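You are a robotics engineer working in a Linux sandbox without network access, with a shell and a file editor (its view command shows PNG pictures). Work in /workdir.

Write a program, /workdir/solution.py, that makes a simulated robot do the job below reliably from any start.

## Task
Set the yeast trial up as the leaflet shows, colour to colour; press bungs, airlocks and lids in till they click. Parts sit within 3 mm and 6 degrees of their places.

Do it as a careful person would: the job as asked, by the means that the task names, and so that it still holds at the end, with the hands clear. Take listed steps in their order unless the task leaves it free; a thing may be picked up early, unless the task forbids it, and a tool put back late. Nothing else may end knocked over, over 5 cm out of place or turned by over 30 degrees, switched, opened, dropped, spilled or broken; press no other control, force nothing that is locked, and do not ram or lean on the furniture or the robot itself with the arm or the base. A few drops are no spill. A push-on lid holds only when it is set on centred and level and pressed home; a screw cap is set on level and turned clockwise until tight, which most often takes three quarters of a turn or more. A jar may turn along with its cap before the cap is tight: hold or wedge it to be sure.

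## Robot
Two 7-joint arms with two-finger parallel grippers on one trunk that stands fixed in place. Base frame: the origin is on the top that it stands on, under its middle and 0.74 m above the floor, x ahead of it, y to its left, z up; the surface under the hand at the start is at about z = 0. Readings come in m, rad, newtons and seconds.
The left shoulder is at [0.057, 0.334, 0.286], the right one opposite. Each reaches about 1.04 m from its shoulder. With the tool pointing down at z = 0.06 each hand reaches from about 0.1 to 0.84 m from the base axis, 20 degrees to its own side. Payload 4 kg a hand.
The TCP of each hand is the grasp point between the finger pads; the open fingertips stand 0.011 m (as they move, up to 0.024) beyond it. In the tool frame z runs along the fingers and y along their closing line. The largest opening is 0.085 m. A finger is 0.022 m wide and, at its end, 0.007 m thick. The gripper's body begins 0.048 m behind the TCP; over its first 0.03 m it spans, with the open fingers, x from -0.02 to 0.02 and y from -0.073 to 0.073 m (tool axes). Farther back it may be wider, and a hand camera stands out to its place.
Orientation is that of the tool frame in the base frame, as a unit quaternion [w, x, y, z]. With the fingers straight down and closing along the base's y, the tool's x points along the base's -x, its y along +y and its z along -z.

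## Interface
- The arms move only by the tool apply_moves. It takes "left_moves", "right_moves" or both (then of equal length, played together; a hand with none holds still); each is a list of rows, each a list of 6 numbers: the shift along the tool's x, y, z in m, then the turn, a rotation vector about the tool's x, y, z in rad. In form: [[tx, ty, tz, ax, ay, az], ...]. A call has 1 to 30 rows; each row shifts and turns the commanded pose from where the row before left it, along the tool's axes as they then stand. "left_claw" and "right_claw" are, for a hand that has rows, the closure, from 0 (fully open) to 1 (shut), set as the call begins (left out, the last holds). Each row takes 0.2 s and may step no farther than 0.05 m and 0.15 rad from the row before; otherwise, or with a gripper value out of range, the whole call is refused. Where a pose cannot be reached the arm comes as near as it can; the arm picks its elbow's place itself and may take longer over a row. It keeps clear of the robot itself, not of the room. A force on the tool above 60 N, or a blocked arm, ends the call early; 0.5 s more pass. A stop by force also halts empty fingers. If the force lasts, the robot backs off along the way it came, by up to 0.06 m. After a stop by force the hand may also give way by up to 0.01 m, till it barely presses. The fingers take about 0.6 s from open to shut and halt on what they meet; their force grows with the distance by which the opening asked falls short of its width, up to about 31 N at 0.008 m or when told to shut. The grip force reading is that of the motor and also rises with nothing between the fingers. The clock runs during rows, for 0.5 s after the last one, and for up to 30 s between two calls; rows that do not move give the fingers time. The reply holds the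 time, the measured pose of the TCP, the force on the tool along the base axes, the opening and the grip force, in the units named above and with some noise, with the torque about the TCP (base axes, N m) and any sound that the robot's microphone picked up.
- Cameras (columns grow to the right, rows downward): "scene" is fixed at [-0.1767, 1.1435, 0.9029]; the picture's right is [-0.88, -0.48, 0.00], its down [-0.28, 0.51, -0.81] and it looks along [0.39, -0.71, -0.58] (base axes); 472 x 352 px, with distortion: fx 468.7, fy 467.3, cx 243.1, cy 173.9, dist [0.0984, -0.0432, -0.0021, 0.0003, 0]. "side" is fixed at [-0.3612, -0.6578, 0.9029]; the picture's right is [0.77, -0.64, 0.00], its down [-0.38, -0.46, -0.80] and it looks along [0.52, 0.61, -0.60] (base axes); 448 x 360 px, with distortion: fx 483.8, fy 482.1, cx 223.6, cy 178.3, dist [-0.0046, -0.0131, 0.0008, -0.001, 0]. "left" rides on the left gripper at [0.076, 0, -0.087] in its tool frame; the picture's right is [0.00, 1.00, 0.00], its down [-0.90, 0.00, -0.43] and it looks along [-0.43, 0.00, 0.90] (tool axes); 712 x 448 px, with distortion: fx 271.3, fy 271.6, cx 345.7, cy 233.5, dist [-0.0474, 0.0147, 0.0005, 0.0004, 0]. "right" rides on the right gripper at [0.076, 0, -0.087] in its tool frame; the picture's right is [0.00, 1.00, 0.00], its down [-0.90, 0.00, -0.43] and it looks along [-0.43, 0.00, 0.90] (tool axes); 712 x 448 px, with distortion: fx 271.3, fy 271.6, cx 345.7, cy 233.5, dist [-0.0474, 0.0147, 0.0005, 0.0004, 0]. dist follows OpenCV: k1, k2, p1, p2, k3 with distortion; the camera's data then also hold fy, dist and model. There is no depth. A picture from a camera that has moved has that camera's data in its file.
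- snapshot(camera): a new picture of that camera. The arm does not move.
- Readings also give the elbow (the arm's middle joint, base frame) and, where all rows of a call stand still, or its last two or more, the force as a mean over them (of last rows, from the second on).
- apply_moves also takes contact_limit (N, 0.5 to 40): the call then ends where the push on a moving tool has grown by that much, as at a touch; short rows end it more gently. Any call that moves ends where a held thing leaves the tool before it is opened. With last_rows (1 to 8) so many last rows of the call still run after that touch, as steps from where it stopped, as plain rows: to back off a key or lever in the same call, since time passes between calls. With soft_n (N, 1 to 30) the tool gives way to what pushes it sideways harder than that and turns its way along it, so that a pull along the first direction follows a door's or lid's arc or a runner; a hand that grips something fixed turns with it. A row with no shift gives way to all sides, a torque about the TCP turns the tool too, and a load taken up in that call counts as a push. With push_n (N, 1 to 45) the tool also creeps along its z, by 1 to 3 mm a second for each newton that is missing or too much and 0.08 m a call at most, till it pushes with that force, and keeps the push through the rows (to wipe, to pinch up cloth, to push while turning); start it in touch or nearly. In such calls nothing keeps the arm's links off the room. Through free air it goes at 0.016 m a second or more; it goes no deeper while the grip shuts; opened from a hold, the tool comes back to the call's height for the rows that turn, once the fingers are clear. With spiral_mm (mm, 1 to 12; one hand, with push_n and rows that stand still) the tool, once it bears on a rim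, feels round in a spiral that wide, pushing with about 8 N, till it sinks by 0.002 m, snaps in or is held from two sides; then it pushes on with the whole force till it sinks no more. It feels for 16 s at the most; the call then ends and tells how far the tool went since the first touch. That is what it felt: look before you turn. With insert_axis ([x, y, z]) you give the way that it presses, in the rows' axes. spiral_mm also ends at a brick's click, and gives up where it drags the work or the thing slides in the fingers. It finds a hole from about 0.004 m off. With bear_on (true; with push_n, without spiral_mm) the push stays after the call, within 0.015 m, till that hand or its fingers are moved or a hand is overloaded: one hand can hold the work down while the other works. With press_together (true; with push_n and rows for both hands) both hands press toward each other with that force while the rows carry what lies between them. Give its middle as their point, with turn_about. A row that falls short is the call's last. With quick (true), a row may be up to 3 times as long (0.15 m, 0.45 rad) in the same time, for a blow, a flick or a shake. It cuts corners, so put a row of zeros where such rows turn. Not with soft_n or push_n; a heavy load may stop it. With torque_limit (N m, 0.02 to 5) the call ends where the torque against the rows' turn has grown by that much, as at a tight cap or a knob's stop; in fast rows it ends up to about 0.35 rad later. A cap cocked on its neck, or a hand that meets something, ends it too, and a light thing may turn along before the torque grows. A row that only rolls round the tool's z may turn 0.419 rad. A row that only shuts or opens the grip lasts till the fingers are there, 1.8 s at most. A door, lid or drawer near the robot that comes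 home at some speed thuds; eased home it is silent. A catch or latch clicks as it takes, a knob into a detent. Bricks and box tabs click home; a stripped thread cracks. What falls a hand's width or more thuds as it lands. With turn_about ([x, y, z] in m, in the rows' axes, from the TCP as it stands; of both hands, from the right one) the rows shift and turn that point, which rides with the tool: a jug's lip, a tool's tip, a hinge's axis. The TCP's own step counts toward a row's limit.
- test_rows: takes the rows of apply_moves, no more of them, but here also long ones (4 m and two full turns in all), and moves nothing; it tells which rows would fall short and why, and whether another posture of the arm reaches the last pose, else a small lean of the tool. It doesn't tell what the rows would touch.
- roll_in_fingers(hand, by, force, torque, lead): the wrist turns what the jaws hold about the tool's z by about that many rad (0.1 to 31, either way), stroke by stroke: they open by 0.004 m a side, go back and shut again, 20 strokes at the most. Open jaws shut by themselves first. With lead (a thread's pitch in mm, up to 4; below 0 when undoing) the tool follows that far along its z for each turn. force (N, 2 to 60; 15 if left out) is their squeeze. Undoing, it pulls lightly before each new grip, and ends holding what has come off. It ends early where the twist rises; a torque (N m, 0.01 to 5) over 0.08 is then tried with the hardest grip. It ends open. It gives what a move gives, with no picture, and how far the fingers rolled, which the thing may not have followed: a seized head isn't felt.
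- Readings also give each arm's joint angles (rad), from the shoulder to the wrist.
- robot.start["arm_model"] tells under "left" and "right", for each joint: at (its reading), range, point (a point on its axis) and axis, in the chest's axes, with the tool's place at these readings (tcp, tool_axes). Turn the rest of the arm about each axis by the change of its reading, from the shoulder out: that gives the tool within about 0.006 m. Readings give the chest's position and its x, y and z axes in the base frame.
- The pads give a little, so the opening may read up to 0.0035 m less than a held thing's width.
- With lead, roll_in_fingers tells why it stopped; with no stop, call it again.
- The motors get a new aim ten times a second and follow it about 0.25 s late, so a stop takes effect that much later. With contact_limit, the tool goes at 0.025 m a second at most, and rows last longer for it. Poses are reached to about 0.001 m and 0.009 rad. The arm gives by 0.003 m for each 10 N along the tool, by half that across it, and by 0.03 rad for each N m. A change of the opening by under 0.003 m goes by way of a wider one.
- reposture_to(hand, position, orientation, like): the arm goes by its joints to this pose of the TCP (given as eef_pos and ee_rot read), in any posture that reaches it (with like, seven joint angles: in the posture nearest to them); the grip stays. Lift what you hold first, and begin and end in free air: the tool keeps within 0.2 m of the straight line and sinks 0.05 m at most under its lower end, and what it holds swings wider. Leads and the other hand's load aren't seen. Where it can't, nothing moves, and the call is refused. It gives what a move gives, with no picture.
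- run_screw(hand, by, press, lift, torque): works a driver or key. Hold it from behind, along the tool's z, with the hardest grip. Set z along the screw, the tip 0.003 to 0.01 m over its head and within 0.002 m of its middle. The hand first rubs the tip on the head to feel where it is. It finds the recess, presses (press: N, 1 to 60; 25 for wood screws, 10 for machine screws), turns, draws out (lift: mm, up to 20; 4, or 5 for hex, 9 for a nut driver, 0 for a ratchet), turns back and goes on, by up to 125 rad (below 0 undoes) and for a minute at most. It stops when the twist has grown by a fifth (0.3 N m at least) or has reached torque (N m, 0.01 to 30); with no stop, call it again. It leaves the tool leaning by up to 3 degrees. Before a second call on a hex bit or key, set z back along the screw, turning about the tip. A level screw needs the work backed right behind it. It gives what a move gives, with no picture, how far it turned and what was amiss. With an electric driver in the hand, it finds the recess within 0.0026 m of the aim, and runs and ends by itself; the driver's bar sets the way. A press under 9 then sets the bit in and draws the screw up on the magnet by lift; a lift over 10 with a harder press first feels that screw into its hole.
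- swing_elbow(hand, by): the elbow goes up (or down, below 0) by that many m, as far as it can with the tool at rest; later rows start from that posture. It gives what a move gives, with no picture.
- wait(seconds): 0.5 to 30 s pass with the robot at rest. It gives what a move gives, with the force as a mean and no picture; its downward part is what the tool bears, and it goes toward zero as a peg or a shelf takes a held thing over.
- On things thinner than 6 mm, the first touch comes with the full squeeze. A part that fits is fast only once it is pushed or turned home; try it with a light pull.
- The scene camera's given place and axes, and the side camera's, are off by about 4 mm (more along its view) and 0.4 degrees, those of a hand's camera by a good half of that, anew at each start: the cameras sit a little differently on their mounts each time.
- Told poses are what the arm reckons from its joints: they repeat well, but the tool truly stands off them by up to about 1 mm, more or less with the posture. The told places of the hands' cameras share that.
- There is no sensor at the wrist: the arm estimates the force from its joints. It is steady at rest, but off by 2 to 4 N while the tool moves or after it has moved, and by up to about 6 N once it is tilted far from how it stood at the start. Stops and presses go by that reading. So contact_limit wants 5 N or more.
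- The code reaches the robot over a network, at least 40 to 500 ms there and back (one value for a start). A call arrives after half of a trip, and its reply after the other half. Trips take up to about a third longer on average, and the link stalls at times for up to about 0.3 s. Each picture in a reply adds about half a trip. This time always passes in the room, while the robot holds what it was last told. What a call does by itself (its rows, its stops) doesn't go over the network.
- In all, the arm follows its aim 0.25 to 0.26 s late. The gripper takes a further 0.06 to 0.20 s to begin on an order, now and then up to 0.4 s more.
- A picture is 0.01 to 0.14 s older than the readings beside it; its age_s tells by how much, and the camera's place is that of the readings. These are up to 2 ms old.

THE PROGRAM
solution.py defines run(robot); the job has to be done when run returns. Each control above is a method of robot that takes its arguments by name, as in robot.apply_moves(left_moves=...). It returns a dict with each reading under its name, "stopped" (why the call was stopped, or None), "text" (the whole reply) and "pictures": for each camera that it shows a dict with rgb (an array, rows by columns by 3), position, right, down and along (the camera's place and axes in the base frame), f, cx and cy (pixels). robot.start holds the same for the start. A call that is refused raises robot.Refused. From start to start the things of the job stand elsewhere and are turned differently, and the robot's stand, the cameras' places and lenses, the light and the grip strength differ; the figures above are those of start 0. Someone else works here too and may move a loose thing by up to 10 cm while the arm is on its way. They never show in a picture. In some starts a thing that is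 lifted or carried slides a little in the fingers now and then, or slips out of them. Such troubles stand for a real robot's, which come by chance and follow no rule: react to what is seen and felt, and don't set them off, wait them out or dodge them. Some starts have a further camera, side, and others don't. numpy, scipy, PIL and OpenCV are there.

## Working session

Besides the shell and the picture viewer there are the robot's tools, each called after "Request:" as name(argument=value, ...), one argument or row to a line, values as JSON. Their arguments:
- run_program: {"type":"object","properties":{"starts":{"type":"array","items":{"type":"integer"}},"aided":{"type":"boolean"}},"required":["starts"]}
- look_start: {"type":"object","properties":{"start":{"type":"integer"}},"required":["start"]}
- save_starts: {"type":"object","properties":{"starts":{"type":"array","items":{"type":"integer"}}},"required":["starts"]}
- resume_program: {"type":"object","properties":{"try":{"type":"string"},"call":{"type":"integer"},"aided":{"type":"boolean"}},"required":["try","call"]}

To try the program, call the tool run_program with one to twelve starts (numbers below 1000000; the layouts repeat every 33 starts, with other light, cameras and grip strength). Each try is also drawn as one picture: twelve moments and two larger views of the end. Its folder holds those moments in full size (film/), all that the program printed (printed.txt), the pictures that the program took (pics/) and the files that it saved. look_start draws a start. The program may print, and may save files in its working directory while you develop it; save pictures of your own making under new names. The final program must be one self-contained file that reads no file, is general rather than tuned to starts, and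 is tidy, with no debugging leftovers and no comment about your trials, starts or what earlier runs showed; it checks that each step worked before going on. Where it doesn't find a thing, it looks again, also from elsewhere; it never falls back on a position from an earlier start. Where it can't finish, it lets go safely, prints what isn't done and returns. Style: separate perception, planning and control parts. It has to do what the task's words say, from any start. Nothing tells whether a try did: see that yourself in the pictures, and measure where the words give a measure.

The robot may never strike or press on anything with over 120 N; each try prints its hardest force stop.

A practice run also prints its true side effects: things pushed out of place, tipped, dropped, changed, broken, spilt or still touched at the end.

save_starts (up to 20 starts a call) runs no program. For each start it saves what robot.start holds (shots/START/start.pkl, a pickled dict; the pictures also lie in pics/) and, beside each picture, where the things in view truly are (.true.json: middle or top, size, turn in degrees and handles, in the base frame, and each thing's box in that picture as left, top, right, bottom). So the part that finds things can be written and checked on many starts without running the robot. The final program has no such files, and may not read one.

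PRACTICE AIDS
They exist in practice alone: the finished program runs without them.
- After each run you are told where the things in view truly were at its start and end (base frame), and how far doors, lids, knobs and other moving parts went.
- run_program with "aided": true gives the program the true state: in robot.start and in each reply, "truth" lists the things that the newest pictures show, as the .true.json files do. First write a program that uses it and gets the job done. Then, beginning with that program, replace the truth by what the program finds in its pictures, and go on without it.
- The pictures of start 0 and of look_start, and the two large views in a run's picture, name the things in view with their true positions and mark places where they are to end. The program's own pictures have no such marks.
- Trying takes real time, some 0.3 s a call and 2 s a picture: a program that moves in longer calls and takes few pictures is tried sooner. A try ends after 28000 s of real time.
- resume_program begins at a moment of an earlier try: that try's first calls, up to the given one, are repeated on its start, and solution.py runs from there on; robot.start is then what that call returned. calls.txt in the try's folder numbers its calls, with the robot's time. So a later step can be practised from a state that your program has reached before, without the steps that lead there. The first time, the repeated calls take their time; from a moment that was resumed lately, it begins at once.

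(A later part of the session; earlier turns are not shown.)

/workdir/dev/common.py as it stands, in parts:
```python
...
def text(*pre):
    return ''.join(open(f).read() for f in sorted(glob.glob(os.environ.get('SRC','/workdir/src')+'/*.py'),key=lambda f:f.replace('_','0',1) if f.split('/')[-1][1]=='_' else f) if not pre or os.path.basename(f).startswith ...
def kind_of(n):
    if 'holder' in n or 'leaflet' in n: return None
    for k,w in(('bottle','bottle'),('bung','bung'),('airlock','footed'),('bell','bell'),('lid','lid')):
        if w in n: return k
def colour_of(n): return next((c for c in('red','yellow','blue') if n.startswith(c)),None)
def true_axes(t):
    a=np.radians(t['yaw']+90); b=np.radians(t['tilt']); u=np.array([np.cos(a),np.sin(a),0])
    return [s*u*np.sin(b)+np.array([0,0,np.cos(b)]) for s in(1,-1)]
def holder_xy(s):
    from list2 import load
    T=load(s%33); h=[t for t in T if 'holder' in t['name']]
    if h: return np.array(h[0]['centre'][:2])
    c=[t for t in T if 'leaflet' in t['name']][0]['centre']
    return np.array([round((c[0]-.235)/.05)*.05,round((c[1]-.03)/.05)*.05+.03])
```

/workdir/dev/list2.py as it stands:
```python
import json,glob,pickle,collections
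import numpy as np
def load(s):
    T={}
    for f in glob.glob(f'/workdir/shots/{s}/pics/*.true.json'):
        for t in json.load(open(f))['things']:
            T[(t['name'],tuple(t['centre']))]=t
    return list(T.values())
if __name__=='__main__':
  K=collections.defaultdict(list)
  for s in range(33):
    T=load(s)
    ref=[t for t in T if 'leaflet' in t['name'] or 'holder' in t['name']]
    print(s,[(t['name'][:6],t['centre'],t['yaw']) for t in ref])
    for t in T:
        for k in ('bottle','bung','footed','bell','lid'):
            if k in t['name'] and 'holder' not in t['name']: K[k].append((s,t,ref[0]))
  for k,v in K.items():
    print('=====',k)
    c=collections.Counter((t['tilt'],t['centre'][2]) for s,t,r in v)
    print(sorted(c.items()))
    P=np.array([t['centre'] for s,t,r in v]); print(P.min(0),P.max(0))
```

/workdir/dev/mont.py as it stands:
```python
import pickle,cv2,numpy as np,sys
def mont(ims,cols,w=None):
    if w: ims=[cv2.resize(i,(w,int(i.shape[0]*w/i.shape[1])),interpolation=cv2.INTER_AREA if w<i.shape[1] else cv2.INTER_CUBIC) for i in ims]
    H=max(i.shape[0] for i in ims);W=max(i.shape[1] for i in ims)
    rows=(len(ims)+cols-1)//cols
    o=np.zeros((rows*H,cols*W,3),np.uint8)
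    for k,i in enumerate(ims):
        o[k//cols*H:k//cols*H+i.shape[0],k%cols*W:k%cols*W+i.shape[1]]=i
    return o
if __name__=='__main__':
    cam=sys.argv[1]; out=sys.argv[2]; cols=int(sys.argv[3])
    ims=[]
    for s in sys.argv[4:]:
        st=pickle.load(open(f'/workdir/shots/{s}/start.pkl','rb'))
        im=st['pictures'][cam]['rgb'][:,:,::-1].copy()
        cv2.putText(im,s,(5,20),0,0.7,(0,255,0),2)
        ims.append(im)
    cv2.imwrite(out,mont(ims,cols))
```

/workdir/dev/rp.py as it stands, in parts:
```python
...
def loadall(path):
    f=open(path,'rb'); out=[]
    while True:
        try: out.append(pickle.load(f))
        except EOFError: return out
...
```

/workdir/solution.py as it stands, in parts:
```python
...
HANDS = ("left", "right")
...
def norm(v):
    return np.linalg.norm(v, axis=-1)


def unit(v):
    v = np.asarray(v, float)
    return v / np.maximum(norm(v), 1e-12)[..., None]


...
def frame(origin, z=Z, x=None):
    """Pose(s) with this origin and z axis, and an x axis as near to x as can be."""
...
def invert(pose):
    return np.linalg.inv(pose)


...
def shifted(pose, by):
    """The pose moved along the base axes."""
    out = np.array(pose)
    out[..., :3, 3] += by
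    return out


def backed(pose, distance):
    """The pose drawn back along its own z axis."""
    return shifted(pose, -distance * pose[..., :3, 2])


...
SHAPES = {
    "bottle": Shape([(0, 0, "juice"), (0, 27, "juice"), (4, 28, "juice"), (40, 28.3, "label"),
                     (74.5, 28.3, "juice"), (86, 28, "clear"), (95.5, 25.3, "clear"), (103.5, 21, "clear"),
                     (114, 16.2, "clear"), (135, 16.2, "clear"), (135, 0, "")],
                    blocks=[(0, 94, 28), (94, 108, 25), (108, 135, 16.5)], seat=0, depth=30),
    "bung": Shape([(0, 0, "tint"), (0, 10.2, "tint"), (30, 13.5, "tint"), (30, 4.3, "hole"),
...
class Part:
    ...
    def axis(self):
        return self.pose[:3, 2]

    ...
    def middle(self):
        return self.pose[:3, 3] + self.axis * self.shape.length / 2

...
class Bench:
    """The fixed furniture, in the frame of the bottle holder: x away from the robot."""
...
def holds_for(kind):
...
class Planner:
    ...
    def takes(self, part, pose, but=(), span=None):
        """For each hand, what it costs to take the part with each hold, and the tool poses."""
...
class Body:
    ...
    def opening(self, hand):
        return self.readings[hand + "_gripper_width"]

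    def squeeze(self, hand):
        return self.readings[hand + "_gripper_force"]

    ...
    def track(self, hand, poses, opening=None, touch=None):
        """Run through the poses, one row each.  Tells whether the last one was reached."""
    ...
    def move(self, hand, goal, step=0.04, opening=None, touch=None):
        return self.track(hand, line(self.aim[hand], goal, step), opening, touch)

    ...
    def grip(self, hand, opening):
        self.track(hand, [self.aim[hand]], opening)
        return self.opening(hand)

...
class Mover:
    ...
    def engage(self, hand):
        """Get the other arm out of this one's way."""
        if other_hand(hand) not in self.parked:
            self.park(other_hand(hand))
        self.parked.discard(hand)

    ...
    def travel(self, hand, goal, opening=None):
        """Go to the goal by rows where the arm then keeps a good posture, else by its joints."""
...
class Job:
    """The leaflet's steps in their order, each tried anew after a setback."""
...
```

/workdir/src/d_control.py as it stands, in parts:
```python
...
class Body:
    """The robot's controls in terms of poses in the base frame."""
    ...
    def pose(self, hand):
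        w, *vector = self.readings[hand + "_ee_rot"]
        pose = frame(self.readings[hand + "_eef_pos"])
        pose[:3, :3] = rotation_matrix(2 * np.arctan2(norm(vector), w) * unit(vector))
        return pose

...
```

```bash
cd /workdir; cat dev/rp.py; cat src/a2_model.py; cat src/b3_eyes.py
```

```text
from common import *
exec(source())
def loadall(path):
    f=open(path,'rb'); out=[]
    while True:
        try: out.append(pickle.load(f))
        except EOFError: return out
def rdir(r): return glob.glob(f'/workdir/runs/{r}*')[0]
def shots(r):
    R=loadall(rdir(r)+'/shots.pkl'); M={}
    for x in R:
        if x['mount'] is not None: M[x['hand']]=x['mount'],x['wood']
    for h in HANDS:
        if h not in M:
            X_=[x for x in R if x['hand']==h]; P=[dict(x['pic'],rgb=cv2.imdecode(x['pic']['rgb'],1)) for x in X_]; m=find_mount(P)[0]
            M[h]=m,wood_chroma([View(p,x['tool']@m,[Solid(*o) for o in x['occ']]) for p,x in zip(P,X_)])
    for x in R:
        if x['hand'] in M: x['mount'],x['wood']=M[x['hand']]
    return R
def view_of(x):
    p=dict(x['pic']); p['rgb']=cv2.imdecode(p['rgb'],1)
    v=View(p,x['tool']@x['mount'],[Solid(*o) for o in x['occ']]); v.tool=x['tool']; v.classify(x['wood']); v.rec=x; return v
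def survey_of(r):
    R=shots(r); k=next((i for i,x in enumerate(R) if x['parts']),len(R)); return [view_of(x) for x in R[:min(k,12)]],R
def truths(recs):
    T=[]
    for x in recs:
        for t in x['truth'] or []:
            if kind_of(t['name']) and not any(u['name']==t['name'] and norm(np.array(u['centre'])-t['centre'])<0.01 for u in T): T.append(t)
    return T
def crop(v,pt,half=40,z=4,img=None):
    px=v.project(np.array(pt)[None])[0][0]; M=np.array([[z,0,half*z-px[0]*z],[0,z,half*z-px[1]*z]])
    return cv2.warpAffine(np.ascontiguousarray(v.rgb[...,::-1] if img is None else img),M,(2*half*z,2*half*z),flags=cv2.INTER_CUBIC),M
def draw(im,M,v,kind,colour,pose,col=(0,255,0),solids=()):
    p=part_outline(kind,colour,solids)(pose,v)[0]
    for q in v.project(p)[0]: cv2.circle(im,tuple(np.round(M@np.append(q,1)).astype(int)),1,col,-1)
def lookimg(v):
    L=v.looks.astype(int); return np.clip(np.dstack([L[...,2]+L[...,3]*.6,L[...,1]+L[...,3]*.6,L[...,0]+L[...,1]+L[...,3]*.6]),0,255).astype(np.uint8)
# =============================================================================
# The parts and the workplace
# =============================================================================

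COLOURS = ("red", "yellow", "blue")
STEPS = ("bottle", "bung", "airlock", "bell", "lid")
CARRIERS = {"bung": "bottle", "airlock": "bung", "bell": "airlock", "lid": "airlock"}


class Shape:
    """A body of revolution.  The profile runs from the foot to the top as (height, radius,
    surface of the next stretch) in mm; a surface is "tint", "label", "clear" or "hole"."""

    def __init__(self, profile, blocks, seat, depth):
        self.heights, self.radii = np.array([row[:2] for row in profile], float).T / 1000
        self.surfaces = np.array([row[2] for row in profile[:-1]])
        self.length, self.radius = self.heights[-1], self.radii.max()
        self.long = bool(self.length > 0.05)
        self.blocks = np.array(blocks) / 1000    # cylinders around it: from, to, radius
        self.thickest = max(self.blocks, key=lambda block: block[2])
        self.seat = seat / 1000                  # its foot over the bottle's, once it is home
        self.depth = depth / 1000                # how far it goes into what carries it
        self.normals = unit(np.stack([np.diff(self.heights), -np.diff(self.radii)], axis=1))

    def solids(self, pose):
        return [Solid.rod(*transform(pose, np.outer([low, high], Z)), radius)
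                for low, high, radius in self.blocks]

    def spheres(self, pose):
        """Spheres that fill it, and points on its rims as spheres of no size."""
        ring, rows = heading(np.arange(12) * np.pi / 6), []
        for low, high, radius in self.blocks:
            rows += [(*(radius * way + height * Z), 0) for way in ring for height in (low, high)]
            if high - low > 2 * radius:
                heights = np.linspace(low + radius, high - radius, 2 + int((high - low - 2 * radius) / (0.7 * radius)))
                rows += [(0, 0, height, radius) for height in heights]
        rows = np.array(rows)
        return np.hstack([transform(pose, rows[:, :3]), rows[:, 3:]])


SHAPES = {
    "bottle": Shape([(0, 0, "juice"), (0, 27, "juice"), (4, 28, "juice"), (40, 28.3, "label"),
                     (74.5, 28.3, "juice"), (86, 28, "clear"), (95.5, 25.3, "clear"), (103.5, 21, "clear"),
                     (114, 16.2, "clear"), (135, 16.2, "clear"), (135, 0, "")],
                    blocks=[(0, 94, 28), (94, 108, 25), (108, 135, 16.5)], seat=0, depth=30),
    "bung": Shape([(0, 0, "tint"), (0, 10.2, "tint"), (30, 13.5, "tint"), (30, 4.3, "hole"),
                   (30, 0, "")],
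                  blocks=[(0, 30, 13.5)], seat=119, depth=16),
    "airlock": Shape([(0, 0, "tint"), (0, 3.7, "tint"), (20, 3.7, "tint"), (20, 7.4, "tint"),
                      (24.5, 7.4, "tint"), (31, 15.87, "tint"), (37, 15.87, "clear"), (88, 15.87, "clear"),
                      (88, 0, "")],
                     blocks=[(0, 20, 4), (20, 27, 10), (27, 88, 16)], seat=129, depth=20),
    "bell": Shape([(0, 0, "clear"), (0, 9.8, "clear"), (36, 9.8, "clear"), (36, 0, "")],
                  blocks=[(0, 36, 10)], seat=166, depth=22),
    "lid": Shape([(0, 0, "tint"), (0, 18.8, "tint"), (13, 18.8, "tint"), (13, 0, "")],
                 blocks=[(0, 13, 19)], seat=207, depth=10),
}


@dataclass(eq=False)
class Part:
    kind: str
    colour: str
    pose: np.ndarray
    placed: str = None                           # the colour of the stack that it is fitted into
    views: list = field(default_factory=list)    # pictures that show it where it now is

    @property
    def shape(self):
        return SHAPES[self.kind]

    @property
    def axis(self):
        return self.pose[:3, 2]

    @property
    def middle(self):
        return self.pose[:3, 3] + self.axis * self.shape.length / 2

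    @property
    def top(self):
        return self.pose[:3, 3] + self.axis * self.shape.length

    @property
    def lies(self):
        return abs(self.axis[2]) < 0.6

    @property
    def leans(self):
        """Whether it neither stands nor lies level."""
        return 0.16 < abs(self.axis[2]) < 0.99

    def solids(self):
        return self.shape.solids(self.pose)


class Bench:
    """The fixed furniture, in the frame of the bottle holder: x away from the robot."""

    BOARD_TOP, HOLE_FLOOR, HOLDER_TOP = 0.012, 0.020, 0.050
    HOLE_PITCH, HOLE_RADIUS = 0.092, 0.0295
    BOARD = (-0.225, -0.43, -0.05), (0.105, 0.43, BOARD_TOP)
    TABLE = (-0.47, -0.6, -0.05), (0.33, 0.6, 0.0)

    def __init__(self, pose):
        self.pose = pose
        self.ground = Solid.box(pose, (-1, -1.5, -0.2), (0.4, 1.5, 0.0))
        self.board = Solid.box(pose, *self.BOARD)
        self.table = Solid.box(pose, *self.TABLE)
        self.holder = Solid.box(pose, (-0.046, -0.145, 0), (0.046, 0.145, self.HOLDER_TOP))
        self.sockets = [Solid.box(pose, (0.027, y - 0.013, 0), (0.053, y + 0.013, 0.035))
                        for y in (-0.2, -0.28, -0.36)]
        leaflet = pose @ frame([0.122, 0, 0.1], [0.193, 0, 0.265], X)
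        self.stand = [Solid.box(pose, (0.121, -0.237, 0.087), (0.33, 0.237, 0.104)),
                      Solid.box(pose, (0.132, 0.217, 0), (0.33, 0.233, 0.09)),
                      Solid.box(pose, (0.132, -0.233, 0), (0.33, -0.217, 0.09)),
                      Solid.box(leaflet, (-0.006, -0.237, 0.005), (0.025, 0.237, 0.345))]
        self.room = [Solid.box(pose, (0.32, -1.5, 0), (0.6, 1.5, 1.5)),         # wall
                     Solid.box(pose, (0.11, -1.5, 0.65), (0.6, -0.11, 1.5)),    # shelves on it
                     Solid.box(pose, (-0.5, -1.5, 0), (0.6, -0.605, 0.2))]      # next worktop
        self.furniture = [self.holder, *self.sockets, *self.stand]

    def solids(self):
        return [self.ground, self.board, *self.furniture, *self.room]

    def hole(self, index):
        """Pose of a bottle that stands in a hole; they count from the left."""
        return self.pose @ frame([0, (1 - index) * self.HOLE_PITCH, self.HOLE_FLOOR])

    def height(self, points):
        """Height of the table, or the board on it, under these points."""
        return np.where(self.board.distance(points * [1, 1, 0]) < 0, self.BOARD_TOP, 0.0)

    def off_board(self, points):
        """How far these points are outside the board's edge, and the way away from it."""
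        gap, ahead, left = (self.board.distance(points * [1, 1, 0] + 1e-4 * way) for way in (0 * Z, X, Y))
        return gap, unit(np.stack([ahead - gap, left - gap, 0 * gap], axis=-1))


CAMERA_POST = [Solid.rod([0, 0, 0], [0, 0, 0.055], 0.054),
               Solid.box(np.eye(4), (-0.115, -0.03, 0.05), (0.058, 0.03, 0.12)),
               Solid.rod([-0.01, 0, 0.12], [-0.2, 0, 0.75], 0.03)]

FULL_OPENING = 0.085
CAMERA_MOUNT = frame([0.0757, 0, -0.0875], [-0.4303, 0, 0.9027], Y)


def fingertip_reach(opening):
    """How far the fingertips stand beyond the TCP; the fingers close on an arc."""
    return np.sqrt(0.05715 ** 2 - (opening / 2 - 0.0051) ** 2) - 0.0322


def read_holder(views, bench, solids):
    """The colours of the labels on the holder's front, from the left."""
    patch = np.array([(-0.0465, y, z) for y in np.linspace(-0.03, 0.03, 13) for z in np.linspace(0.02, 0.042, 6)])
    seen = np.zeros((3, 3))
    for index, view in itertools.product(range(3), views):
        points = transform(bench.pose, patch + (1 - index) * Bench.HOLE_PITCH * Y)
        facing = -unit(view.eye - points[0]) @ bench.pose[:3, 0]
        looks = view.pixels(view.looks, points[view.sees(points, solids)])
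        seen[index] += max(facing - 0.15, 0) * looks[:, :PALE].sum(axis=0) / (255 * len(patch))
    # Labels that are hidden leave the order that the leaflet shows, which is that of COLOURS.
    order = max(itertools.permutations(range(3)), key=lambda order: (seen + 0.02 * np.eye(3))[range(3), order].sum())
    return tuple(COLOURS[k] for k in order)


class Eyes:
    """Takes pictures with the hand cameras and keeps the scene up to date with them."""

    # What is plain to see comes first and is then left out.  A bell may look like a bit of anything.
    SEARCH_ORDER = [*itertools.product((0.46, 0.34), ("bottle", "airlock", "lid", "bung")), (0.42, "bell")]

    def __init__(self, body, arms, scene):
        self.body, self.arms, self.scene = body, arms, scene
        self.mounts, self.wood = {}, {}

    def shot(self, hand):
        """A picture, the tool pose that goes with it, and what of the robot is in its way."""
        picture, other = self.body.picture(hand), other_hand(hand)
        tool = frame(picture["position"], picture["along"], picture["right"]) @ invert(CAMERA_MOUNT)
        tool[:3, 3] = self.body.pose(hand)[:3, 3]
        occluders = (gripper_solids(tool, self.body.opening(hand)) + CAMERA_POST
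                     + [arm.column() for arm in self.arms.values()]
                     + self.arms[other].solids(self.body.joints(other))
                     + self.arms[hand].solids(self.body.joints(hand))[:1])
        return picture, tool, occluders

    def calibrate(self, hand, shots):
        """Find the camera's true place and its colour cast from shots with open fingers."""
        mount, support = find_mount([picture for picture, _, _ in shots])
        self.mounts[hand] = mount if support > 0.3 else CAMERA_MOUNT
        self.wood[hand] = wood_chroma([View(picture, tool @ mount, occluders) for picture, tool, occluders in shots])

    def view(self, hand, shot=None):
        picture, tool, occluders = shot or self.shot(hand)
        view = View(picture, tool @ self.mounts[hand], occluders)
        view.tool = tool
        view.classify(self.wood[hand])
        return view

    def discover(self, views, around=None, radius=1.0):
        """Search the views for the parts that are missing, and add those that are found."""
        search = Search(views, self.scene.bench, self.scene.parts + self.scene.doubted, around, radius)
        for least_support, kind in self.SEARCH_ORDER:
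            if self.scene.missing(kind):
                self.scene.parts += search.find(kind, self.scene.missing(kind), least_support)

    def vanished(self, view, but=()):
        """The loose parts that this view should show and doesn't."""
        gone = []
        for part in self.scene.loose():
            if part in but or norm(part.middle - view.eye) > 0.4:
                continue
            others = [other for other in self.scene.parts if other is not part and norm(other.middle - view.eye) < 0.5]
            fitter = Fitter([view], self.scene.bench, others)
            if fitter.evidence.visible(part.kind, part.pose) > 0.6 and not fitter.confirms(part):
                gone.append(part)
        return gone

    def refit(self, part, view):
        """Fit a loose part anew with a closer view.  Tells whether it is still about there."""
        others = [other for other in self.scene.parts if other is not part and norm(other.middle - part.middle) < 0.25]
        fitter = Fitter([view], self.scene.bench, others)
        fits = [fitter.settle(part.kind, part.colour, part.pose, reaches) for reaches in ((6, 3), (14, 6, 3))]
        pose, support = max(fits, key=lambda fit: fit[1])
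        if support < 0.3:
            return False
        shift = norm(Part(part.kind, part.colour, pose).middle - part.middle)
        part.views = [view] + (part.views[:13] if shift < 0.005 else [])
        fitter = Fitter(part.views, self.scene.bench, others)
        part.pose, support = fitter.settle(part.kind, part.colour, pose, (4, 3))
        part.pose = fitter.right_way_round(part)
        return support > 0.3 and fitter.match(part.kind, part.colour, part.pose) > 0.3

    def orient(self, part, views):
        """Settle which way round a loose part is, with these further views of it."""
        part.views = views + part.views
        others = [other for other in self.scene.parts if other is not part]
        part.pose = Fitter(part.views, self.scene.bench, others).right_way_round(part)

    def in_hand(self, part, view, expected):
        """The pose on the tool of the part between the fingers, and how plainly it shows.
        The pads centre it and leave it free to slide along them.  A long part may swing, too;
        a short one shows too little to tell a swing from a slide."""
        outline, tool = part_outline(part.kind, part.colour), view.tool
        expected, long = tool @ expected, part.shape.long
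        ends = np.outer([0, part.shape.length], Z)
        pivot = np.clip((tool[:3, 3] - expected[:3, 3]) @ expected[:3, 2], 0, part.shape.length) * Z
        shift, swing = ((0.003, 0.0004, 0.003), 0.1) if long else ((0.0002, 0.0003, 0.001), 0.005)
        spread = covariance(shift, (0.005, swing, 0.005), tool[:3, :3])

        def slide(pose):
            return norm(transform(pose, ends) - transform(expected, ends)).mean()

        def fit(start, freedom, reaches):
            """Gives a rating, in which a slide counts as unlikely, and the pose."""
            pose = align(start, outline, [view], pivot, spread * freedom ** 2, reaches)[0]
            return view.outline_strength(outline, pose) - 0.1 * np.tanh(slide(pose) / 0.006), pose
        fits = [fit(expected, 0.1, (3, 2)), fit(expected, 0.3, (6, 3, 2)), fit(expected, 1, (8, 4, 2))]
        if max(rating for rating, _ in fits) < 0.7:
            swings = (-0.2, 0, 0.2) if long else (0,)
            fits += [fit(shifted(turned(expected, swing * tool[:3, 1], tool[:3, 3]), by * tool[:3, 2]),
                         0.3 if long else 1, (6, 3, 2)) for swing in swings for by in np.linspace(-0.009, 0.009, 7)]
        rating, pose = max(fits, key=lambda result: result[0])
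        if long and slide(pose) > 0.0015:
            pose = fit(pose, 1.5, (4, 3, 2, 2))[1]
        return invert(tool) @ pose, rating

    def refit_stack(self, part, views):
        """Measure the topmost part of a stack.  Gives the share of its outline that is found."""
        hiding = [self.scene.bench.holder]
        for other in self.scene.parts:
            inside = (part.kind, part.placed) == ("bell", other.placed)
            if other.placed and other is not part and other.kind != "bell" and not inside:
                hiding += other.solids()
        top = part.shape.length * Z
        expected = frame(part.top * [1, 1, 0] + (Bench.HOLE_FLOOR + part.shape.seat) * Z)
        spread = covariance([0.003, 0.003, 0.001], [0.015, 0.015, 0.015])
        outline = part_outline(part.kind, part.colour, hiding)
        pose, support = align(part.pose, outline, views, top, spread, (8, 4, 2), expected)
        if support > 0.25:
            part.pose = pose
        return support

    def refit_holder(self, views):
        """The holder's pose as these views have it, which is how their hand has to go."""
        bench = self.scene.bench
        hiding = [solid for part in self.scene.parts if part.placed for solid in part.solids()]
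        pose, support = align(bench.pose, holes_outline(hiding), views, Bench.HOLDER_TOP * Z,
                              covariance([0.002, 0.002, 0.001], [1e-5, 1e-5, 0.005]), (6, 3, 2))
        return pose if support > 0.25 else bench.pose
```

```bash
cd /workdir/dev; export OPENBLAS_NUM_THREADS=1; ls ../runs | cut -c1-3 | uniq -c | tr '\n' ' '; python t89.py 02 03 04; python - <<'E'
from rp import *
C={c[0]:c for c in loadall('/workdir/runs/040_start135/calls.pkl')}
np.set_printoptions(precision=2,suppress=True,linewidth=200)
for n in range(403,420):
    if n in C:
        c=C[n]; r=c[3]; P=Body.pose(type('B',(),dict(readings=r))(),'left')
        print(n,{k:(np.round(np.array(v)*1000,1).tolist() if 'moves' in k and len(v)<2 else (len(v) if 'moves' in k else v)) for k,v in c[2].items()},P[:3,3]*1000,P[:3,2],P[:3,1],r['left_gripper_width'],r['left_gripper_force'],r['left_wrist_force'])
E
```

```text
      1 003       1 004       1 005       1 006       1 007       1 008       1 009       4 010       8 011       2 012       1 013       2 014       2 015       1 016       1 017       1 018       1 019       1 020       1 021       1 022       1 023       1 024      12 025      12 026      12 027      12 028      12 029       1 031      10 032      12 033       2 034       1 035       1 036       1 037      12 038       1 039       6 040 all 175 pred [-0.15 -0.26] [0.92 0.58] fin [ 0.02 -0.16] [1.05 0.79] res [0.17 0.1 ] [0.99 0.73]
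left 105 pred [-0.13 -0.31] [0.87 0.61] fin [ 0.07 -0.24] [1.04 0.85] res [0.2  0.07] [1.14 0.78]
right 70 pred [-0.17 -0.18] [0.99 0.52] fin [-0.05 -0.04] [1.08 0.68] res [0.12 0.15] [0.69 0.64]
phi0 138 pred [-0.07 -0.32] [0.73 0.6 ] fin [ 0.21 -0.15] [0.84 0.71] res [0.28 0.17] [0.71 0.64]
phi15 37 pred [-0.43 -0.04] [1.39 0.44] fin [-0.68 -0.19] [1.41 1.05] res [-0.25 -0.15] [1.59 0.94]
tilt0 82 pred [-0.03 -0.3 ] [0.82 0.58] fin [ 0.1  -0.25] [0.91 0.71] res [0.13 0.05] [1.17 0.69]
tilt1 72 pred [-0.37 -0.21] [0.66 0.6 ] fin [-0.13 -0.11] [0.91 0.91] res [0.24 0.1 ] [0.77 0.81]
tilt2 14 pred [-0.22 -0.25] [1.35 0.51] fin [0.2  0.04] [1.42 0.66] res [0.42 0.29] [0.52 0.56]
tilt3 5 pred [ 1.12 -0.47] [1.25 0.33] fin [0.66 0.05] [1.13 0.53] res [-0.47  0.52] [0.93 0.39]
stack [-0.52 -0.24] [0.52 0.51] hand [-0.35 -0.01] [0.71 0.49] off [ 0.02 -0.03] [0.38 0.4 ]
regr 0 [ 0.04  0.46 -0.57  0.79] 0.9030663299514615
regr 1 [ 0.01  0.59 -0.42  0.84] 0.6878848937211657
[51 65 33  7 10  4  2  3]
[[  1.     0.    15.    11.     2.83  -0.14   2.83   0.    -0.     0.14]
 [ 37.     1.    -0.     2.     2.76  -1.17   2.74  -0.72  -0.03   0.45]
 [ 37.     1.    15.     1.    -0.07  -0.35   0.    -2.83   0.07  -2.47]
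 [ 53.     0.    15.   178.    -2.8    0.33  -4.47   0.24  -1.66  -0.09]
 [ 55.     0.     0.     3.     2.4   -0.42   2.83   0.     0.42   0.42]
 [ 71.     1.   -60.     0.     4.4   -0.58  -3.86  -1.04  -8.26  -0.46]
 [ 94.     1.    90.     1.    -0.4    0.3   -3.01   0.98  -2.6    0.68]
 [ 59.     1.    -0.     0.     0.14  -0.84   3.6   -0.23   3.46   0.61]
 [135.     1.    15.     1.     0.51  -0.03  -0.78  -2.9   -1.28  -2.87]]
403 {'left_moves': 3} [350.3  67.6 295.5] [-0.07  0.25 -0.97] [-0.97 -0.26 -0.  ] 0.02 41.1 [-0.3, -0.8, 1.6]
404 {'left_moves': [[-0.2, 0.3, 0.5, 0.0, -0.0, 0.0]]} [350.2  68.8 295.6] [-0.07  0.25 -0.97] [-0.97 -0.26  0.  ] 0.02 41.0 [-0.1, -0.8, 1.2]
405 {'left_moves': [[0.4, 0.3, 0.4, 0.0, -0.0, 0.0]]} [350.1  67.5 294.5] [-0.07  0.25 -0.97] [-0.97 -0.26  0.  ] 0.02 41.0 [0.0, -0.6, 0.7]
406 {'left_moves': [[-0.3, 0.1, 0.1, 0.0, -0.0, 0.0]]} [350.2  67.6 294.7] [-0.07  0.25 -0.97] [-0.97 -0.26  0.  ] 0.02 40.9 [-0.2, -0.6, 0.5]
407 {'left_moves': [[-0.3, 0.2, 0.1, 0.0, -0.0, 0.0]]} [349.3  68.8 294.7] [-0.07  0.25 -0.97] [-0.97 -0.26  0.  ] 0.02 40.7 [0.6, -1.0, 0.4]
408 {'left_moves': [[0.4, -0.1, -0.0, 0.0, -0.0, 0.0]]} [349.3  68.8 294.6] [-0.07  0.25 -0.97] [-0.97 -0.26  0.  ] 0.02 40.9 [0.8, -1.0, 1.1]
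409 {'left_moves': [[0.4, -0.1, -0.1, 0.0, -0.0, 0.0]]} [349.1  67.7 294.6] [-0.07  0.25 -0.97] [-0.97 -0.26  0.  ] 0.02 40.5 [0.1, -0.5, 1.4]
410 {'left_moves': [[-0.1, -0.3, 0.1, 0.0, -0.0, 0.0]]} [350.2  67.7 294.5] [-0.07  0.25 -0.97] [-0.97 -0.26  0.  ] 0.02 40.3 [0.2, -0.3, 1.5]
411 {'left_moves': 5} [350.3  68.4 286.7] [-0.07  0.25 -0.97] [-0.97 -0.26  0.  ] 0.02 40.8 [-0.9, -1.4, 1.3]
412 {'left_moves': 7, 'contact_limit': 9} [350.1  68.3 268.5] [-0.07  0.25 -0.97] [-0.97 -0.26 -0.  ] 0.02 40.8 [0.1, -1.1, 1.6]
413 {'left_moves': [[0.1, 0.3, -0.0, 0.0, -0.0, 0.0]]} [350.2  68.1 268.8] [-0.07  0.25 -0.97] [-0.97 -0.26  0.  ] 0.02 40.9 [0.1, -0.9, 1.3]
414 {'left_moves': [[-0.0, 0.2, 0.1, 0.0, -0.0, 0.0]]} [349.8  67.3 268.6] [-0.07  0.25 -0.97] [-0.97 -0.26  0.  ] 0.02 41.0 [0.7, -0.9, 0.8]
415 {'left_moves': [[-0.4, -0.0, 0.1, 0.0, -0.0, 0.0]]} [349.6  68.2 268.5] [-0.07  0.25 -0.97] [-0.97 -0.26  0.  ] 0.02 40.8 [0.5, -1.5, 0.4]
416 {'left_moves': [[-0.0, 0.0, 0.0, 0.0, -0.0, 0.0]]} [349.6  68.1 268.6] [-0.07  0.25 -0.97] [-0.97 -0.26  0.  ] 0.02 41.0 [0.2, -1.5, 0.6]
417 {'left_moves': [[-0.0, 0.0, 0.0, 0.0, -0.0, 0.0]], 'left_claw': 0.47058823529411775} [349.6  68.1 268.5] [-0.07  0.25 -0.97] [-0.97 -0.26  0.  ] 0.0455 0.0 [0.1, -1.4, 0.7]
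418 {'left_moves': 4} [354.8  49.5 341. ] [-0.07  0.25 -0.97] [-0.97 -0.26 -0.  ] 0.0455 0.1 [0.2, -1.2, 1.5]
419 {'left_moves': 12, 'left_claw': 0.0} [292.1  71.6 284.1] [ 0.37 -0.   -0.93] [ 0. -1.  0.] 0.0853 0.0 [0.9, -1.0, 1.1]
```

```bash
cd /workdir/dev; cat > e34.py <<'E'
import sys,os
os.environ['OPENBLAS_NUM_THREADS']='1'
sys.path.insert(0,'/workdir/dev')
from common import text,time,pickle,kind_of
exec(compile(text(),'<src>','exec'))
def run(robot):
    b=Body(robot); h='left'; rng=np.random.default_rng(1); out=open('exp.txt','w')
    def bell(near):
        T=[t for t in robot.snapshot(camera=h)['truth'] if kind_of(t['name'])=='bell']
        t=min(T,key=lambda t:norm(np.array(t['centre'])-near)); return np.array(t['centre']),t['tilt']
    home=np.array([.266,-.384,.03]); P0=b.pose(h); y=unit(P0[:3,1]*[1,1,0]); x=np.cross(y,-Z)
    H=holds_for('bell'); hold={}
    for phi in (0,15):
        k=[k for k in range(len(H.poses)) if abs(np.degrees(np.arctan2(-H.poses[k][2,0],-H.poses[k][2,2]))-phi)<1 and H.poses[k][2,3]>.048]
        k=min(k,key=lambda k:H.costs[k]); c=[frame(np.zeros(3),Z,s*x)@H.poses[k] for s in (1,-1)]
        hold[phi]=max(c,key=lambda p:p[:3,1]@y)
    def tool(phi,c): return shifted(hold[phi],c-.018*Z)
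    b.move(h,tool(15,home+.0005*Z),.01); b.grip(h,.045); b.move(h,backed(b.aim[h],.02)); c,t=bell(home)
    for i in range(96):
        phi=(15,0)[i//3%2]; mode='FAB'[i%3]
        T=tool(phi,c+[*rng.uniform(-.0005,.0005,2),0]); b.track(h,[backed(T,.02),backed(T,.01),T,T]); w=b.grip(h,0)
        G=tool(phi,home+[*rng.uniform(-.001,.001,2),.029]); b.track(h,[shifted(T,.015*Z),G,G,G])
        c0,t0=bell(home); P=b.pose(h); w=b.opening(h); w1=0
        if mode=='B': b.grip(h,w-.0028)
        if mode!='F': w1=b.grip(h,w+.0005); b.track(h,[b.aim[h]])
        b.grip(h,.045); P1=b.pose(h); c,t=bell(home)
        pred=(P@invert(hold[phi])@[0,0,.018,1])[:3]
        print(i,phi,mode,*np.round([(c-c0)@x*1e3,(c-c0)@y*1e3,(c-pred)@x*1e3,(c-pred)@y*1e3,t0,t,w*1e3,w1*1e3,norm((P1-P)[:2,3])*1e3],2),file=out,flush=True)
        if t>10: print('toppled',i); break
E
cp e34.py ../solution.py; grep -n "^39[4-6]" ../runs/040_start135/calls.txt | cut -c1-150
```

```text
394:394 647.2 s apply_moves
395:395 649.0 s apply_moves
396:396 649.2 s snapshot
```

Request:
resume_program(
  try="040_start135",
  call=395,
  aided=true,
)

```text
start 135: the program ran to its end; ended at 733 s after 79 calls; force stops 0; side effects: none; picture: runs/041_start135/film.png
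truly, at the start (base frame, m): red-labelled trial bottle middle [0.241, -0.018, 0.08], turned 160.0 degrees; airlock bell middle [0.138, -0.053, 0.03], turned -19.0 degrees; yellow-labelled trial bottle middle [0.549, 0.378, 0.028], turned -91.0 degrees; airlock bell middle [0.266, -0.384, 0.03], turned 93.0 degrees; blue-labelled trial bottle middle [0.157, 0.07, 0.08], turned 121.0 degrees; airlock bell middle [0.4, -0.467, 0.018], turned -90.0 degrees; red bung middle [0.375, 0.445, 0.015], turned 75.0 degrees; red-footed airlock middle [0.3, -0.458, 0.044], turned -58.0 degrees; red airlock lid middle [0.341, -0.379, 0.019], turned -42.0 degrees; yellow bung middle [0.489, 0.302, 0.015], turned 74.0 degrees; yellow-footed airlock middle [0.191, -0.248, 0.028], turned 66.0 degrees; yellow airlock lid middle [0.117, -0.152, 0.015], turned -164.0 degrees; blue bung middle [0.354, 0.35, 0.027], turned -61.0 degrees; blue-footed airlock middle [0.194, -0.163, 0.028], turned 45.0 degrees; blue airlock lid middle [0.151, -0.447, 0.019], turned 123.0 degrees; yeast trial leaflet middle [0.583, -0.032, 0.233], turned -91.0 degrees
truly, at the end (base frame, m): red-labelled trial bottle middle [0.349, 0.072, 0.088], turned -177.0 degrees; airlock bell middle [0.351, -0.02, 0.204], turned 4.0 degrees; yellow-labelled trial bottle middle [0.35, -0.02, 0.088], turned -156.0 degrees; airlock bell middle [0.291, -0.396, 0.022], turned 64.0 degrees; blue-labelled trial bottle middle [0.35, -0.112, 0.088], turned 131.0 degrees; airlock bell middle [0.4, -0.467, 0.018], turned -90.0 degrees; red bung middle [0.349, 0.072, 0.154], turned 138.0 degrees; red-footed airlock middle [0.349, 0.072, 0.193], turned 106.0 degrees; red airlock lid middle [0.341, -0.379, 0.019], turned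 -43.0 degrees; yellow bung middle [0.35, -0.02, 0.154], turned 13.0 degrees; yellow-footed airlock middle [0.35, -0.02, 0.193], turned 62.0 degrees; yellow airlock lid middle [0.117, -0.152, 0.015], turned -163.0 degrees; blue-footed airlock middle [0.35, -0.112, 0.193], turned 80.0 degrees; blue airlock lid middle [0.151, -0.447, 0.019], turned 123.0 degrees; trial board middle [0.29, -0.02, 0.016], turned -90.0 degrees; bottle holder middle [0.35, -0.02, 0.031], turned -90.0 degrees
truly, parts that move: door lever turns from 0 (shut) to 40 (open) degrees: -0 at the start, -0 to -0 on the way, -0 at the end
toppled 9
```

```bash
cd /workdir; cat runs/041_start135/exp.txt
```

```text
0 15 F -0.5 -0.87 -1.83 -0.04 1.0 0.0 20.0 0.0 0.1
1 15 A -0.87 0.5 0.1 1.59 1.0 0.0 19.7 20.0 0.14
2 15 B 0.87 -0.5 1.67 0.83 1.0 0.0 19.7 20.3 0.14
3 0 F 0.0 0.0 0.67 1.89 0.0 0.0 0.0 0.0 0.2
4 0 A 0.0 0.0 0.27 2.48 0.0 0.0 0.0 0.0 0.81
5 0 B 0.5 0.87 -1.55 0.89 1.0 0.0 19.7 20.9 0.0
6 15 F 0.5 0.87 -1.86 1.59 0.0 0.0 19.7 0.0 0.1
7 15 A -0.37 1.37 -3.23 1.65 1.0 0.0 19.7 20.9 0.1
8 15 B 0.5 0.87 -1.24 1.31 1.0 0.0 19.7 20.0 0.14
9 0 F 1.74 29.02 -0.04 28.58 1.0 89.0 19.7 0.0 0.1
```

```bash
cd /workdir/dev; cat > e34.py <<'E'
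import sys,os
os.environ['OPENBLAS_NUM_THREADS']='1'
sys.path.insert(0,'/workdir/dev')
from common import text,time,pickle,kind_of,colour_of,true_axes,holder_xy
from list2 import load
exec(compile(text(),'<src>','exec'))
def run(robot):
    j=Job(robot); b=j.body; rng=np.random.default_rng(1); out=open('exp.txt','w'); t00=time.time()
    names={t['name']:t['centre'] for t in robot.start['truth'] if 'bottle' in t['name'] and 'labelled' in t['name']}
    n=next(n for n in range(33) if all(any(t['name']==k and norm(np.array(t['centre'])-v)<.004 for t in load(n)) for k,v in names.items()))
    j.scene.bench=Bench(frame([*holder_xy(n),0]))
    for t in load(n):
        k=kind_of(t['name'])
        if k: a=true_axes(t)[0]; j.scene.parts.append(Part(k,colour_of(t['name']),frame(np.array(t['centre'])-a*SHAPES[k].length/2,a)))
    H=holds_for('bell'); phis=np.degrees(np.arctan2(-H.poses[:,2,0],-H.poses[:,2,2])); i=0
    for p in [p for p in j.scene.parts if p.kind=='bell' and p.axis[2]>.99]:
        home=p.middle.copy(); takes=j.planner.takes(p,p.pose); hold={}
        h=min(HANDS,key=lambda h:takes[h][0].min())
        for phi in (0,15):
            c=np.where(abs(phis-phi)<1,takes[h][0]+H.fitting_costs,np.inf); k=c.argmin()
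            if c[k]<3: hold[phi]=shifted(takes[h][1][k],-home)
        if len(hold)<2: continue
        def bell():
            T=[t for t in robot.snapshot(camera=h)['truth'] if kind_of(t['name'])=='bell']
            t=min(T,key=lambda t:norm(np.array(t['centre'])-home)); return np.array(t['centre']),t['tilt']
        j.mover.engage(h); c=home; t=0
        for phi in (15,0,15,0):
            if t>10 or time.time()-t00>800: break
            j.mover.travel(h,backed(shifted(hold[phi],home),.06),.045); y=unit(hold[phi][:3,1]*[1,1,0]); x=np.cross(y,-Z)
            for mode in 'FAB'*4:
                T=shifted(hold[phi],c+[*rng.uniform(-.0005,.0005,2),0]); b.track(h,[backed(T,.02),backed(T,.01),T,T]); w=b.grip(h,0)
                G=shifted(hold[phi],home+[*rng.uniform(-.001,.001,2),.029]); b.track(h,[shifted(T,.015*Z),G,G,G])
                c0,t0=bell(); P=b.pose(h); w=b.opening(h); w1=0
                if mode=='B': b.grip(h,w-.0028)
                if mode!='F': w1=b.grip(h,w+.0005); b.track(h,[b.aim[h]])
                b.grip(h,.045); P1=b.pose(h); c,t=bell(); i+=1
                pred=(P@invert(hold[phi]))[:3,3]
                print(i,phi,mode,*np.round([(c-c0)@x*1e3,(c-c0)@y*1e3,(c-pred)@x*1e3,(c-pred)@y*1e3,t0,t,w*1e3,w1*1e3,norm((P1-P)[:2,3])*1e3],2),file=out,flush=True)
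                if t>10: print('toppled',i,mode,phi); break
            b.move(h,backed(b.aim[h],.04))
        p.pose=shifted(p.pose,c-home)
E
grep -n "holder_xy" common.py | head -3; cp e34.py ../solution.py
```

```text
19:def holder_xy(s):
```

Request:
run_program(
  starts=[213,156],
  aided=true,
)

```text
start 213: the program ran to its end; ended at 82 s after 60 calls; force stops 0; side effects: none; picture: runs/042_start213/film.png
truly, at the start (base frame, m): red-labelled trial bottle middle [0.294, 0.28, 0.08], turned 175.0 degrees; airlock bell middle [0.48, 0.068, 0.03], turned -175.0 degrees; yellow-labelled trial bottle middle [0.482, 0.438, 0.08], turned 64.0 degrees; airlock bell middle [0.207, -0.38, 0.03], turned 82.0 degrees; blue-labelled trial bottle middle [0.224, 0.076, 0.08], turned -42.0 degrees; airlock bell middle [0.177, -0.164, 0.03], turned 175.0 degrees; red bung middle [0.263, 0.355, 0.027], turned -18.0 degrees; red-footed airlock middle [0.307, -0.083, 0.028], turned -10.0 degrees; red airlock lid middle [0.512, -0.256, 0.015], turned 134.0 degrees; yellow bung middle [0.35, 0.438, 0.027], turned -135.0 degrees; yellow-footed airlock middle [0.499, -0.114, 0.028], turned 136.0 degrees; yellow airlock lid middle [0.581, -0.316, 0.007], turned 115.0 degrees; blue bung middle [0.529, 0.307, 0.015], turned 78.0 degrees; blue-footed airlock middle [0.383, -0.317, 0.028], turned 148.0 degrees; blue airlock lid middle [0.323, -0.247, 0.019], turned 124.0 degrees; bottle holder middle [0.4, 0.03, 0.031], turned -90.0 degrees
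truly, at the end (base frame, m): red-labelled trial bottle middle [0.294, 0.28, 0.08], turned 175.0 degrees; airlock bell middle [0.54, 0.058, 0.01], turned 19.0 degrees; yellow-labelled trial bottle middle [0.482, 0.438, 0.08], turned 64.0 degrees; airlock bell middle [0.207, -0.38, 0.03], turned 82.0 degrees; blue-labelled trial bottle middle [0.224, 0.076, 0.08], turned -42.0 degrees; airlock bell middle [0.154, -0.166, 0.01], turned 90.0 degrees; red bung middle [0.263, 0.355, 0.027], turned -18.0 degrees; red-footed airlock middle [0.31, -0.083, 0.028], turned -10.0 degrees; red airlock lid middle [0.512, -0.256, 0.015], turned 134.0 degrees; yellow bung middle [0.35, 0.438, 0.027], turned -135.0 degrees; yellow-footed airlock middle [0.565, -0.161, 0.016], turned 128.0 degrees; yellow airlock lid middle [0.581, -0.316, 0.007], turned 115.0 degrees; blue bung middle [0.529, 0.307, 0.015], turned 78.0 degrees; blue-footed airlock middle [0.385, -0.318, 0.028], turned 148.0 degrees; blue airlock lid middle [0.323, -0.247, 0.019], turned 124.0 degrees; trial board middle [0.34, 0.03, 0.016], turned -90.0 degrees
toppled 6 B 15
toppled 7 F 15

start 156: the program ran to its end; ended at 671 s after 570 calls; force stops 0; side effects: none; picture: runs/042_start156/film.png
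truly, at the start (base frame, m): red-labelled trial bottle middle [0.615, 0.383, 0.028], turned -96.0 degrees; airlock bell middle [0.231, -0.174, 0.03], turned -107.0 degrees; yellow-labelled trial bottle middle [0.288, 0.496, 0.08], turned 113.0 degrees; airlock bell middle [0.156, 0.007, 0.018], turned 94.0 degrees; blue-labelled trial bottle middle [0.184, 0.118, 0.08], turned 82.0 degrees; airlock bell middle [0.364, -0.2, 0.03], turned -56.0 degrees; red bung middle [0.431, 0.459, 0.027], turned 97.0 degrees; red-footed airlock middle [0.397, -0.326, 0.028], turned 1.0 degrees; red airlock lid middle [0.271, -0.058, 0.019], turned -137.0 degrees; yellow bung middle [0.237, 0.399, 0.027], turned 176.0 degrees; yellow-footed airlock middle [0.486, -0.225, 0.028], turned -70.0 degrees; yellow airlock lid middle [0.05, -0.205, 0.007], turned 35.0 degrees; blue bung middle [0.278, 0.21, 0.027], turned -116.0 degrees; blue-footed airlock middle [0.504, -0.045, 0.028], turned 30.0 degrees; blue airlock lid middle [0.273, 0.111, 0.019], turned -107.0 degrees; bottle holder middle [0.4, 0.08, 0.031], turned -90.0 degrees
truly, at the end (base frame, m): red-labelled trial bottle middle [0.615, 0.383, 0.028], turned -96.0 degrees; airlock bell middle [0.232, -0.174, 0.03], turned -102.0 degrees; yellow-labelled trial bottle middle [0.288, 0.496, 0.08], turned 113.0 degrees; airlock bell middle [0.156, 0.008, 0.018], turned 105.0 degrees; blue-labelled trial bottle middle [0.184, 0.118, 0.08], turned 82.0 degrees; airlock bell middle [0.364, -0.2, 0.03], turned -56.0 degrees; red bung middle [0.431, 0.459, 0.027], turned 97.0 degrees; red-footed airlock middle [0.401, -0.326, 0.028], turned 1.0 degrees; red airlock lid middle [0.271, -0.058, 0.019], turned -137.0 degrees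; yellow bung middle [0.237, 0.399, 0.027], turned 175.0 degrees; yellow-footed airlock middle [0.487, -0.227, 0.028], turned -70.0 degrees; yellow airlock lid middle [0.05, -0.205, 0.007], turned 35.0 degrees; blue bung middle [0.278, 0.21, 0.027], turned -116.0 degrees; blue-footed airlock middle [0.502, -0.047, 0.028], turned 30.0 degrees; blue airlock lid middle [0.273, 0.111, 0.019], turned -107.0 degrees; pink straining cloth middle [0.051, -0.629, 0.013], its own corners [[0.134, -0.748, 0.001], [0.149, -0.529, 0.002], [-0.02, -0.503, 0.002], [-0.025, -0.737, 0.001]], 37% lying open
truly, parts that move: door lever turns from 0 (shut) to 40 (open) degrees: -0 at the start, -0 to -0 on the way, -0 at the end
```

```bash
cd /workdir; cp dev/solution_033.py solution.py; cat runs/042_start213/exp.txt; echo; python - <<'E'
import numpy as np
L=[l.split() for l in open('/workdir/runs/042_start156/exp.txt')]
for phi in ('15','0'):
  for m in 'FAB':
    A=np.array([[float(v) for v in l[3:]] for l in L if l[1]==phi and l[2]==m])
    print(phi,m,len(A),'mean',A[:,:4].mean(0).round(2),'std',A[:,:4].std(0).round(2),'w1',A[:,7].round(1).tolist(), 'd',A[:,:2].round(0).tolist())
E
```

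```text
1 15 F 0.0 0.0 -0.67 -0.17 0.0 0.0 19.6 0.0 0.0
2 15 A 0.0 0.0 0.54 -0.28 0.0 0.0 19.2 19.9 0.1
3 15 B 0.0 0.0 -0.66 0.25 0.0 0.0 19.2 19.2 0.0
4 15 F 0.0 0.0 -0.26 -0.58 0.0 0.0 19.2 0.0 0.14
5 15 A 0.0 0.0 -0.03 -0.13 0.0 0.0 19.2 19.9 0.1
6 15 B -60.54 5.87 -60.88 5.41 0.0 89.0 19.2 19.9 0.0
7 15 F -4.99 22.48 -4.22 22.34 0.0 89.0 19.6 0.0 0.0

15 F 12 mean [ 0.02 -0.08  0.49  0.5 ] std [0.45 0.2  0.65 0.32] w1 [0.0, 0.0, 0.0, 0.0, 0.0, 0.0, 0.0, 0.0, 0.0, 0.0, 0.0, 0.0] d [[0.0, 0.0], [-1.0, -0.0], [0.0, 0.0], [1.0, -1.0], [0.0, 0.0], [0.0, 0.0], [0.0, 0.0], [0.0, 0.0], [0.0, 0.0], [0.0, 0.0], [0.0, 0.0], [0.0, 0.0]]
15 A 12 mean [-0.05 -0.53  0.64  0.26] std [0.33 0.67 0.66 0.55] w1 [20.5, 20.0, 20.5, 20.0, 20.5, 20.0, 20.0, 20.0, 20.0, 19.6, 20.0, 20.0] d [[0.0, 0.0], [-0.0, -2.0], [0.0, -1.0], [-1.0, -0.0], [0.0, 0.0], [0.0, -1.0], [0.0, 0.0], [0.0, -1.0], [0.0, 0.0], [0.0, 0.0], [-0.0, -1.0], [0.0, 0.0]]
15 B 12 mean [ 0.02 -0.08  0.5   0.62] std [0.4  0.29 0.72 0.33] w1 [20.5, 19.6, 20.5, 20.5, 19.6, 20.0, 19.6, 20.5, 19.6, 20.0, 19.6, 20.0] d [[0.0, 0.0], [0.0, 0.0], [0.0, 0.0], [0.0, 0.0], [0.0, 0.0], [1.0, 0.0], [0.0, -1.0], [-1.0, -0.0], [0.0, 0.0], [0.0, 0.0], [0.0, 0.0], [0.0, 0.0]]
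0 F 12 mean [-0.02  0.06  0.52  0.63] std [0.41 0.28 0.72 0.42] w1 [0.0, 0.0, 0.0, 0.0, 0.0, 0.0, 0.0, 0.0, 0.0, 0.0, 0.0, 0.0] d [[0.0, 0.0], [0.0, 0.0], [0.0, 0.0], [0.0, 0.0], [-1.0, -0.0], [-0.0, 1.0], [0.0, 0.0], [0.0, 0.0], [1.0, -0.0], [0.0, 0.0], [0.0, 0.0], [0.0, 0.0]]
0 A 12 mean [ 0.   -0.24  0.38  0.52] std [0.33 0.58 0.58 0.49] w1 [20.0, 19.6, 19.6, 20.0, 19.1, 19.1, 19.1, 20.0, 20.5, 20.5, 19.6, 20.0] d [[0.0, -1.0], [0.0, 0.0], [0.0, 0.0], [0.0, 0.0], [0.0, -1.0], [0.0, -1.0], [0.0, -1.0], [0.0, 0.0], [0.0, 0.0], [-1.0, 0.0], [0.0, 1.0], [0.0, 0.0]]
0 B 12 mean [ 0.06 -0.24  0.66  0.51] std [0.42 0.59 0.81 0.44] w1 [19.1, 19.6, 20.0, 19.6, 20.0, 20.0, 20.0, 19.6, 20.5, 19.6, 19.6, 20.0] d [[0.0, 0.0], [0.0, -1.0], [0.0, 0.0], [0.0, 0.0], [-1.0, -1.0], [-0.0, 1.0], [0.0, -1.0], [1.0, -1.0], [0.0, 0.0], [0.0, 0.0], [0.0, 0.0], [0.0, 0.0]]
```

```bash
cd /workdir/dev; python - <<'E'
s=open('e34.py').read()
s=s.replace("for mode in 'FAB'*4:","for mode in 'FLS'*5:")
s=s.replace("w=b.grip(h,0)\n","w=b.grip(h,.0165 if mode=='L' else 0)\n")
s=s.replace(",.029]); b.track(h,[shifted(T,.015*Z),G,G,G])",",.012]); b.track(h,[shifted(T,.006*Z),G,G])")
s=s.replace("""                if mode=='B': b.grip(h,w-.0028)
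                if mode!='F': w1=b.grip(h,w+.0005); b.track(h,[b.aim[h]])
""","""                f=b.squeeze(h); z1=0
                if mode=='S': b.grip(h,.0175); w1=b.grip(h,.0208); z1=(bell()[0]-home)[2]
""")
s=s.replace("norm((P1-P)[:2,3])*1e3],2)","norm((P1-P)[:2,3])*1e3,f,z1*1e3],2)").replace('>800','>650')
open('e34.py','w').write(s)
E
cp e34.py ../solution.py
```

```text
(no output)
```

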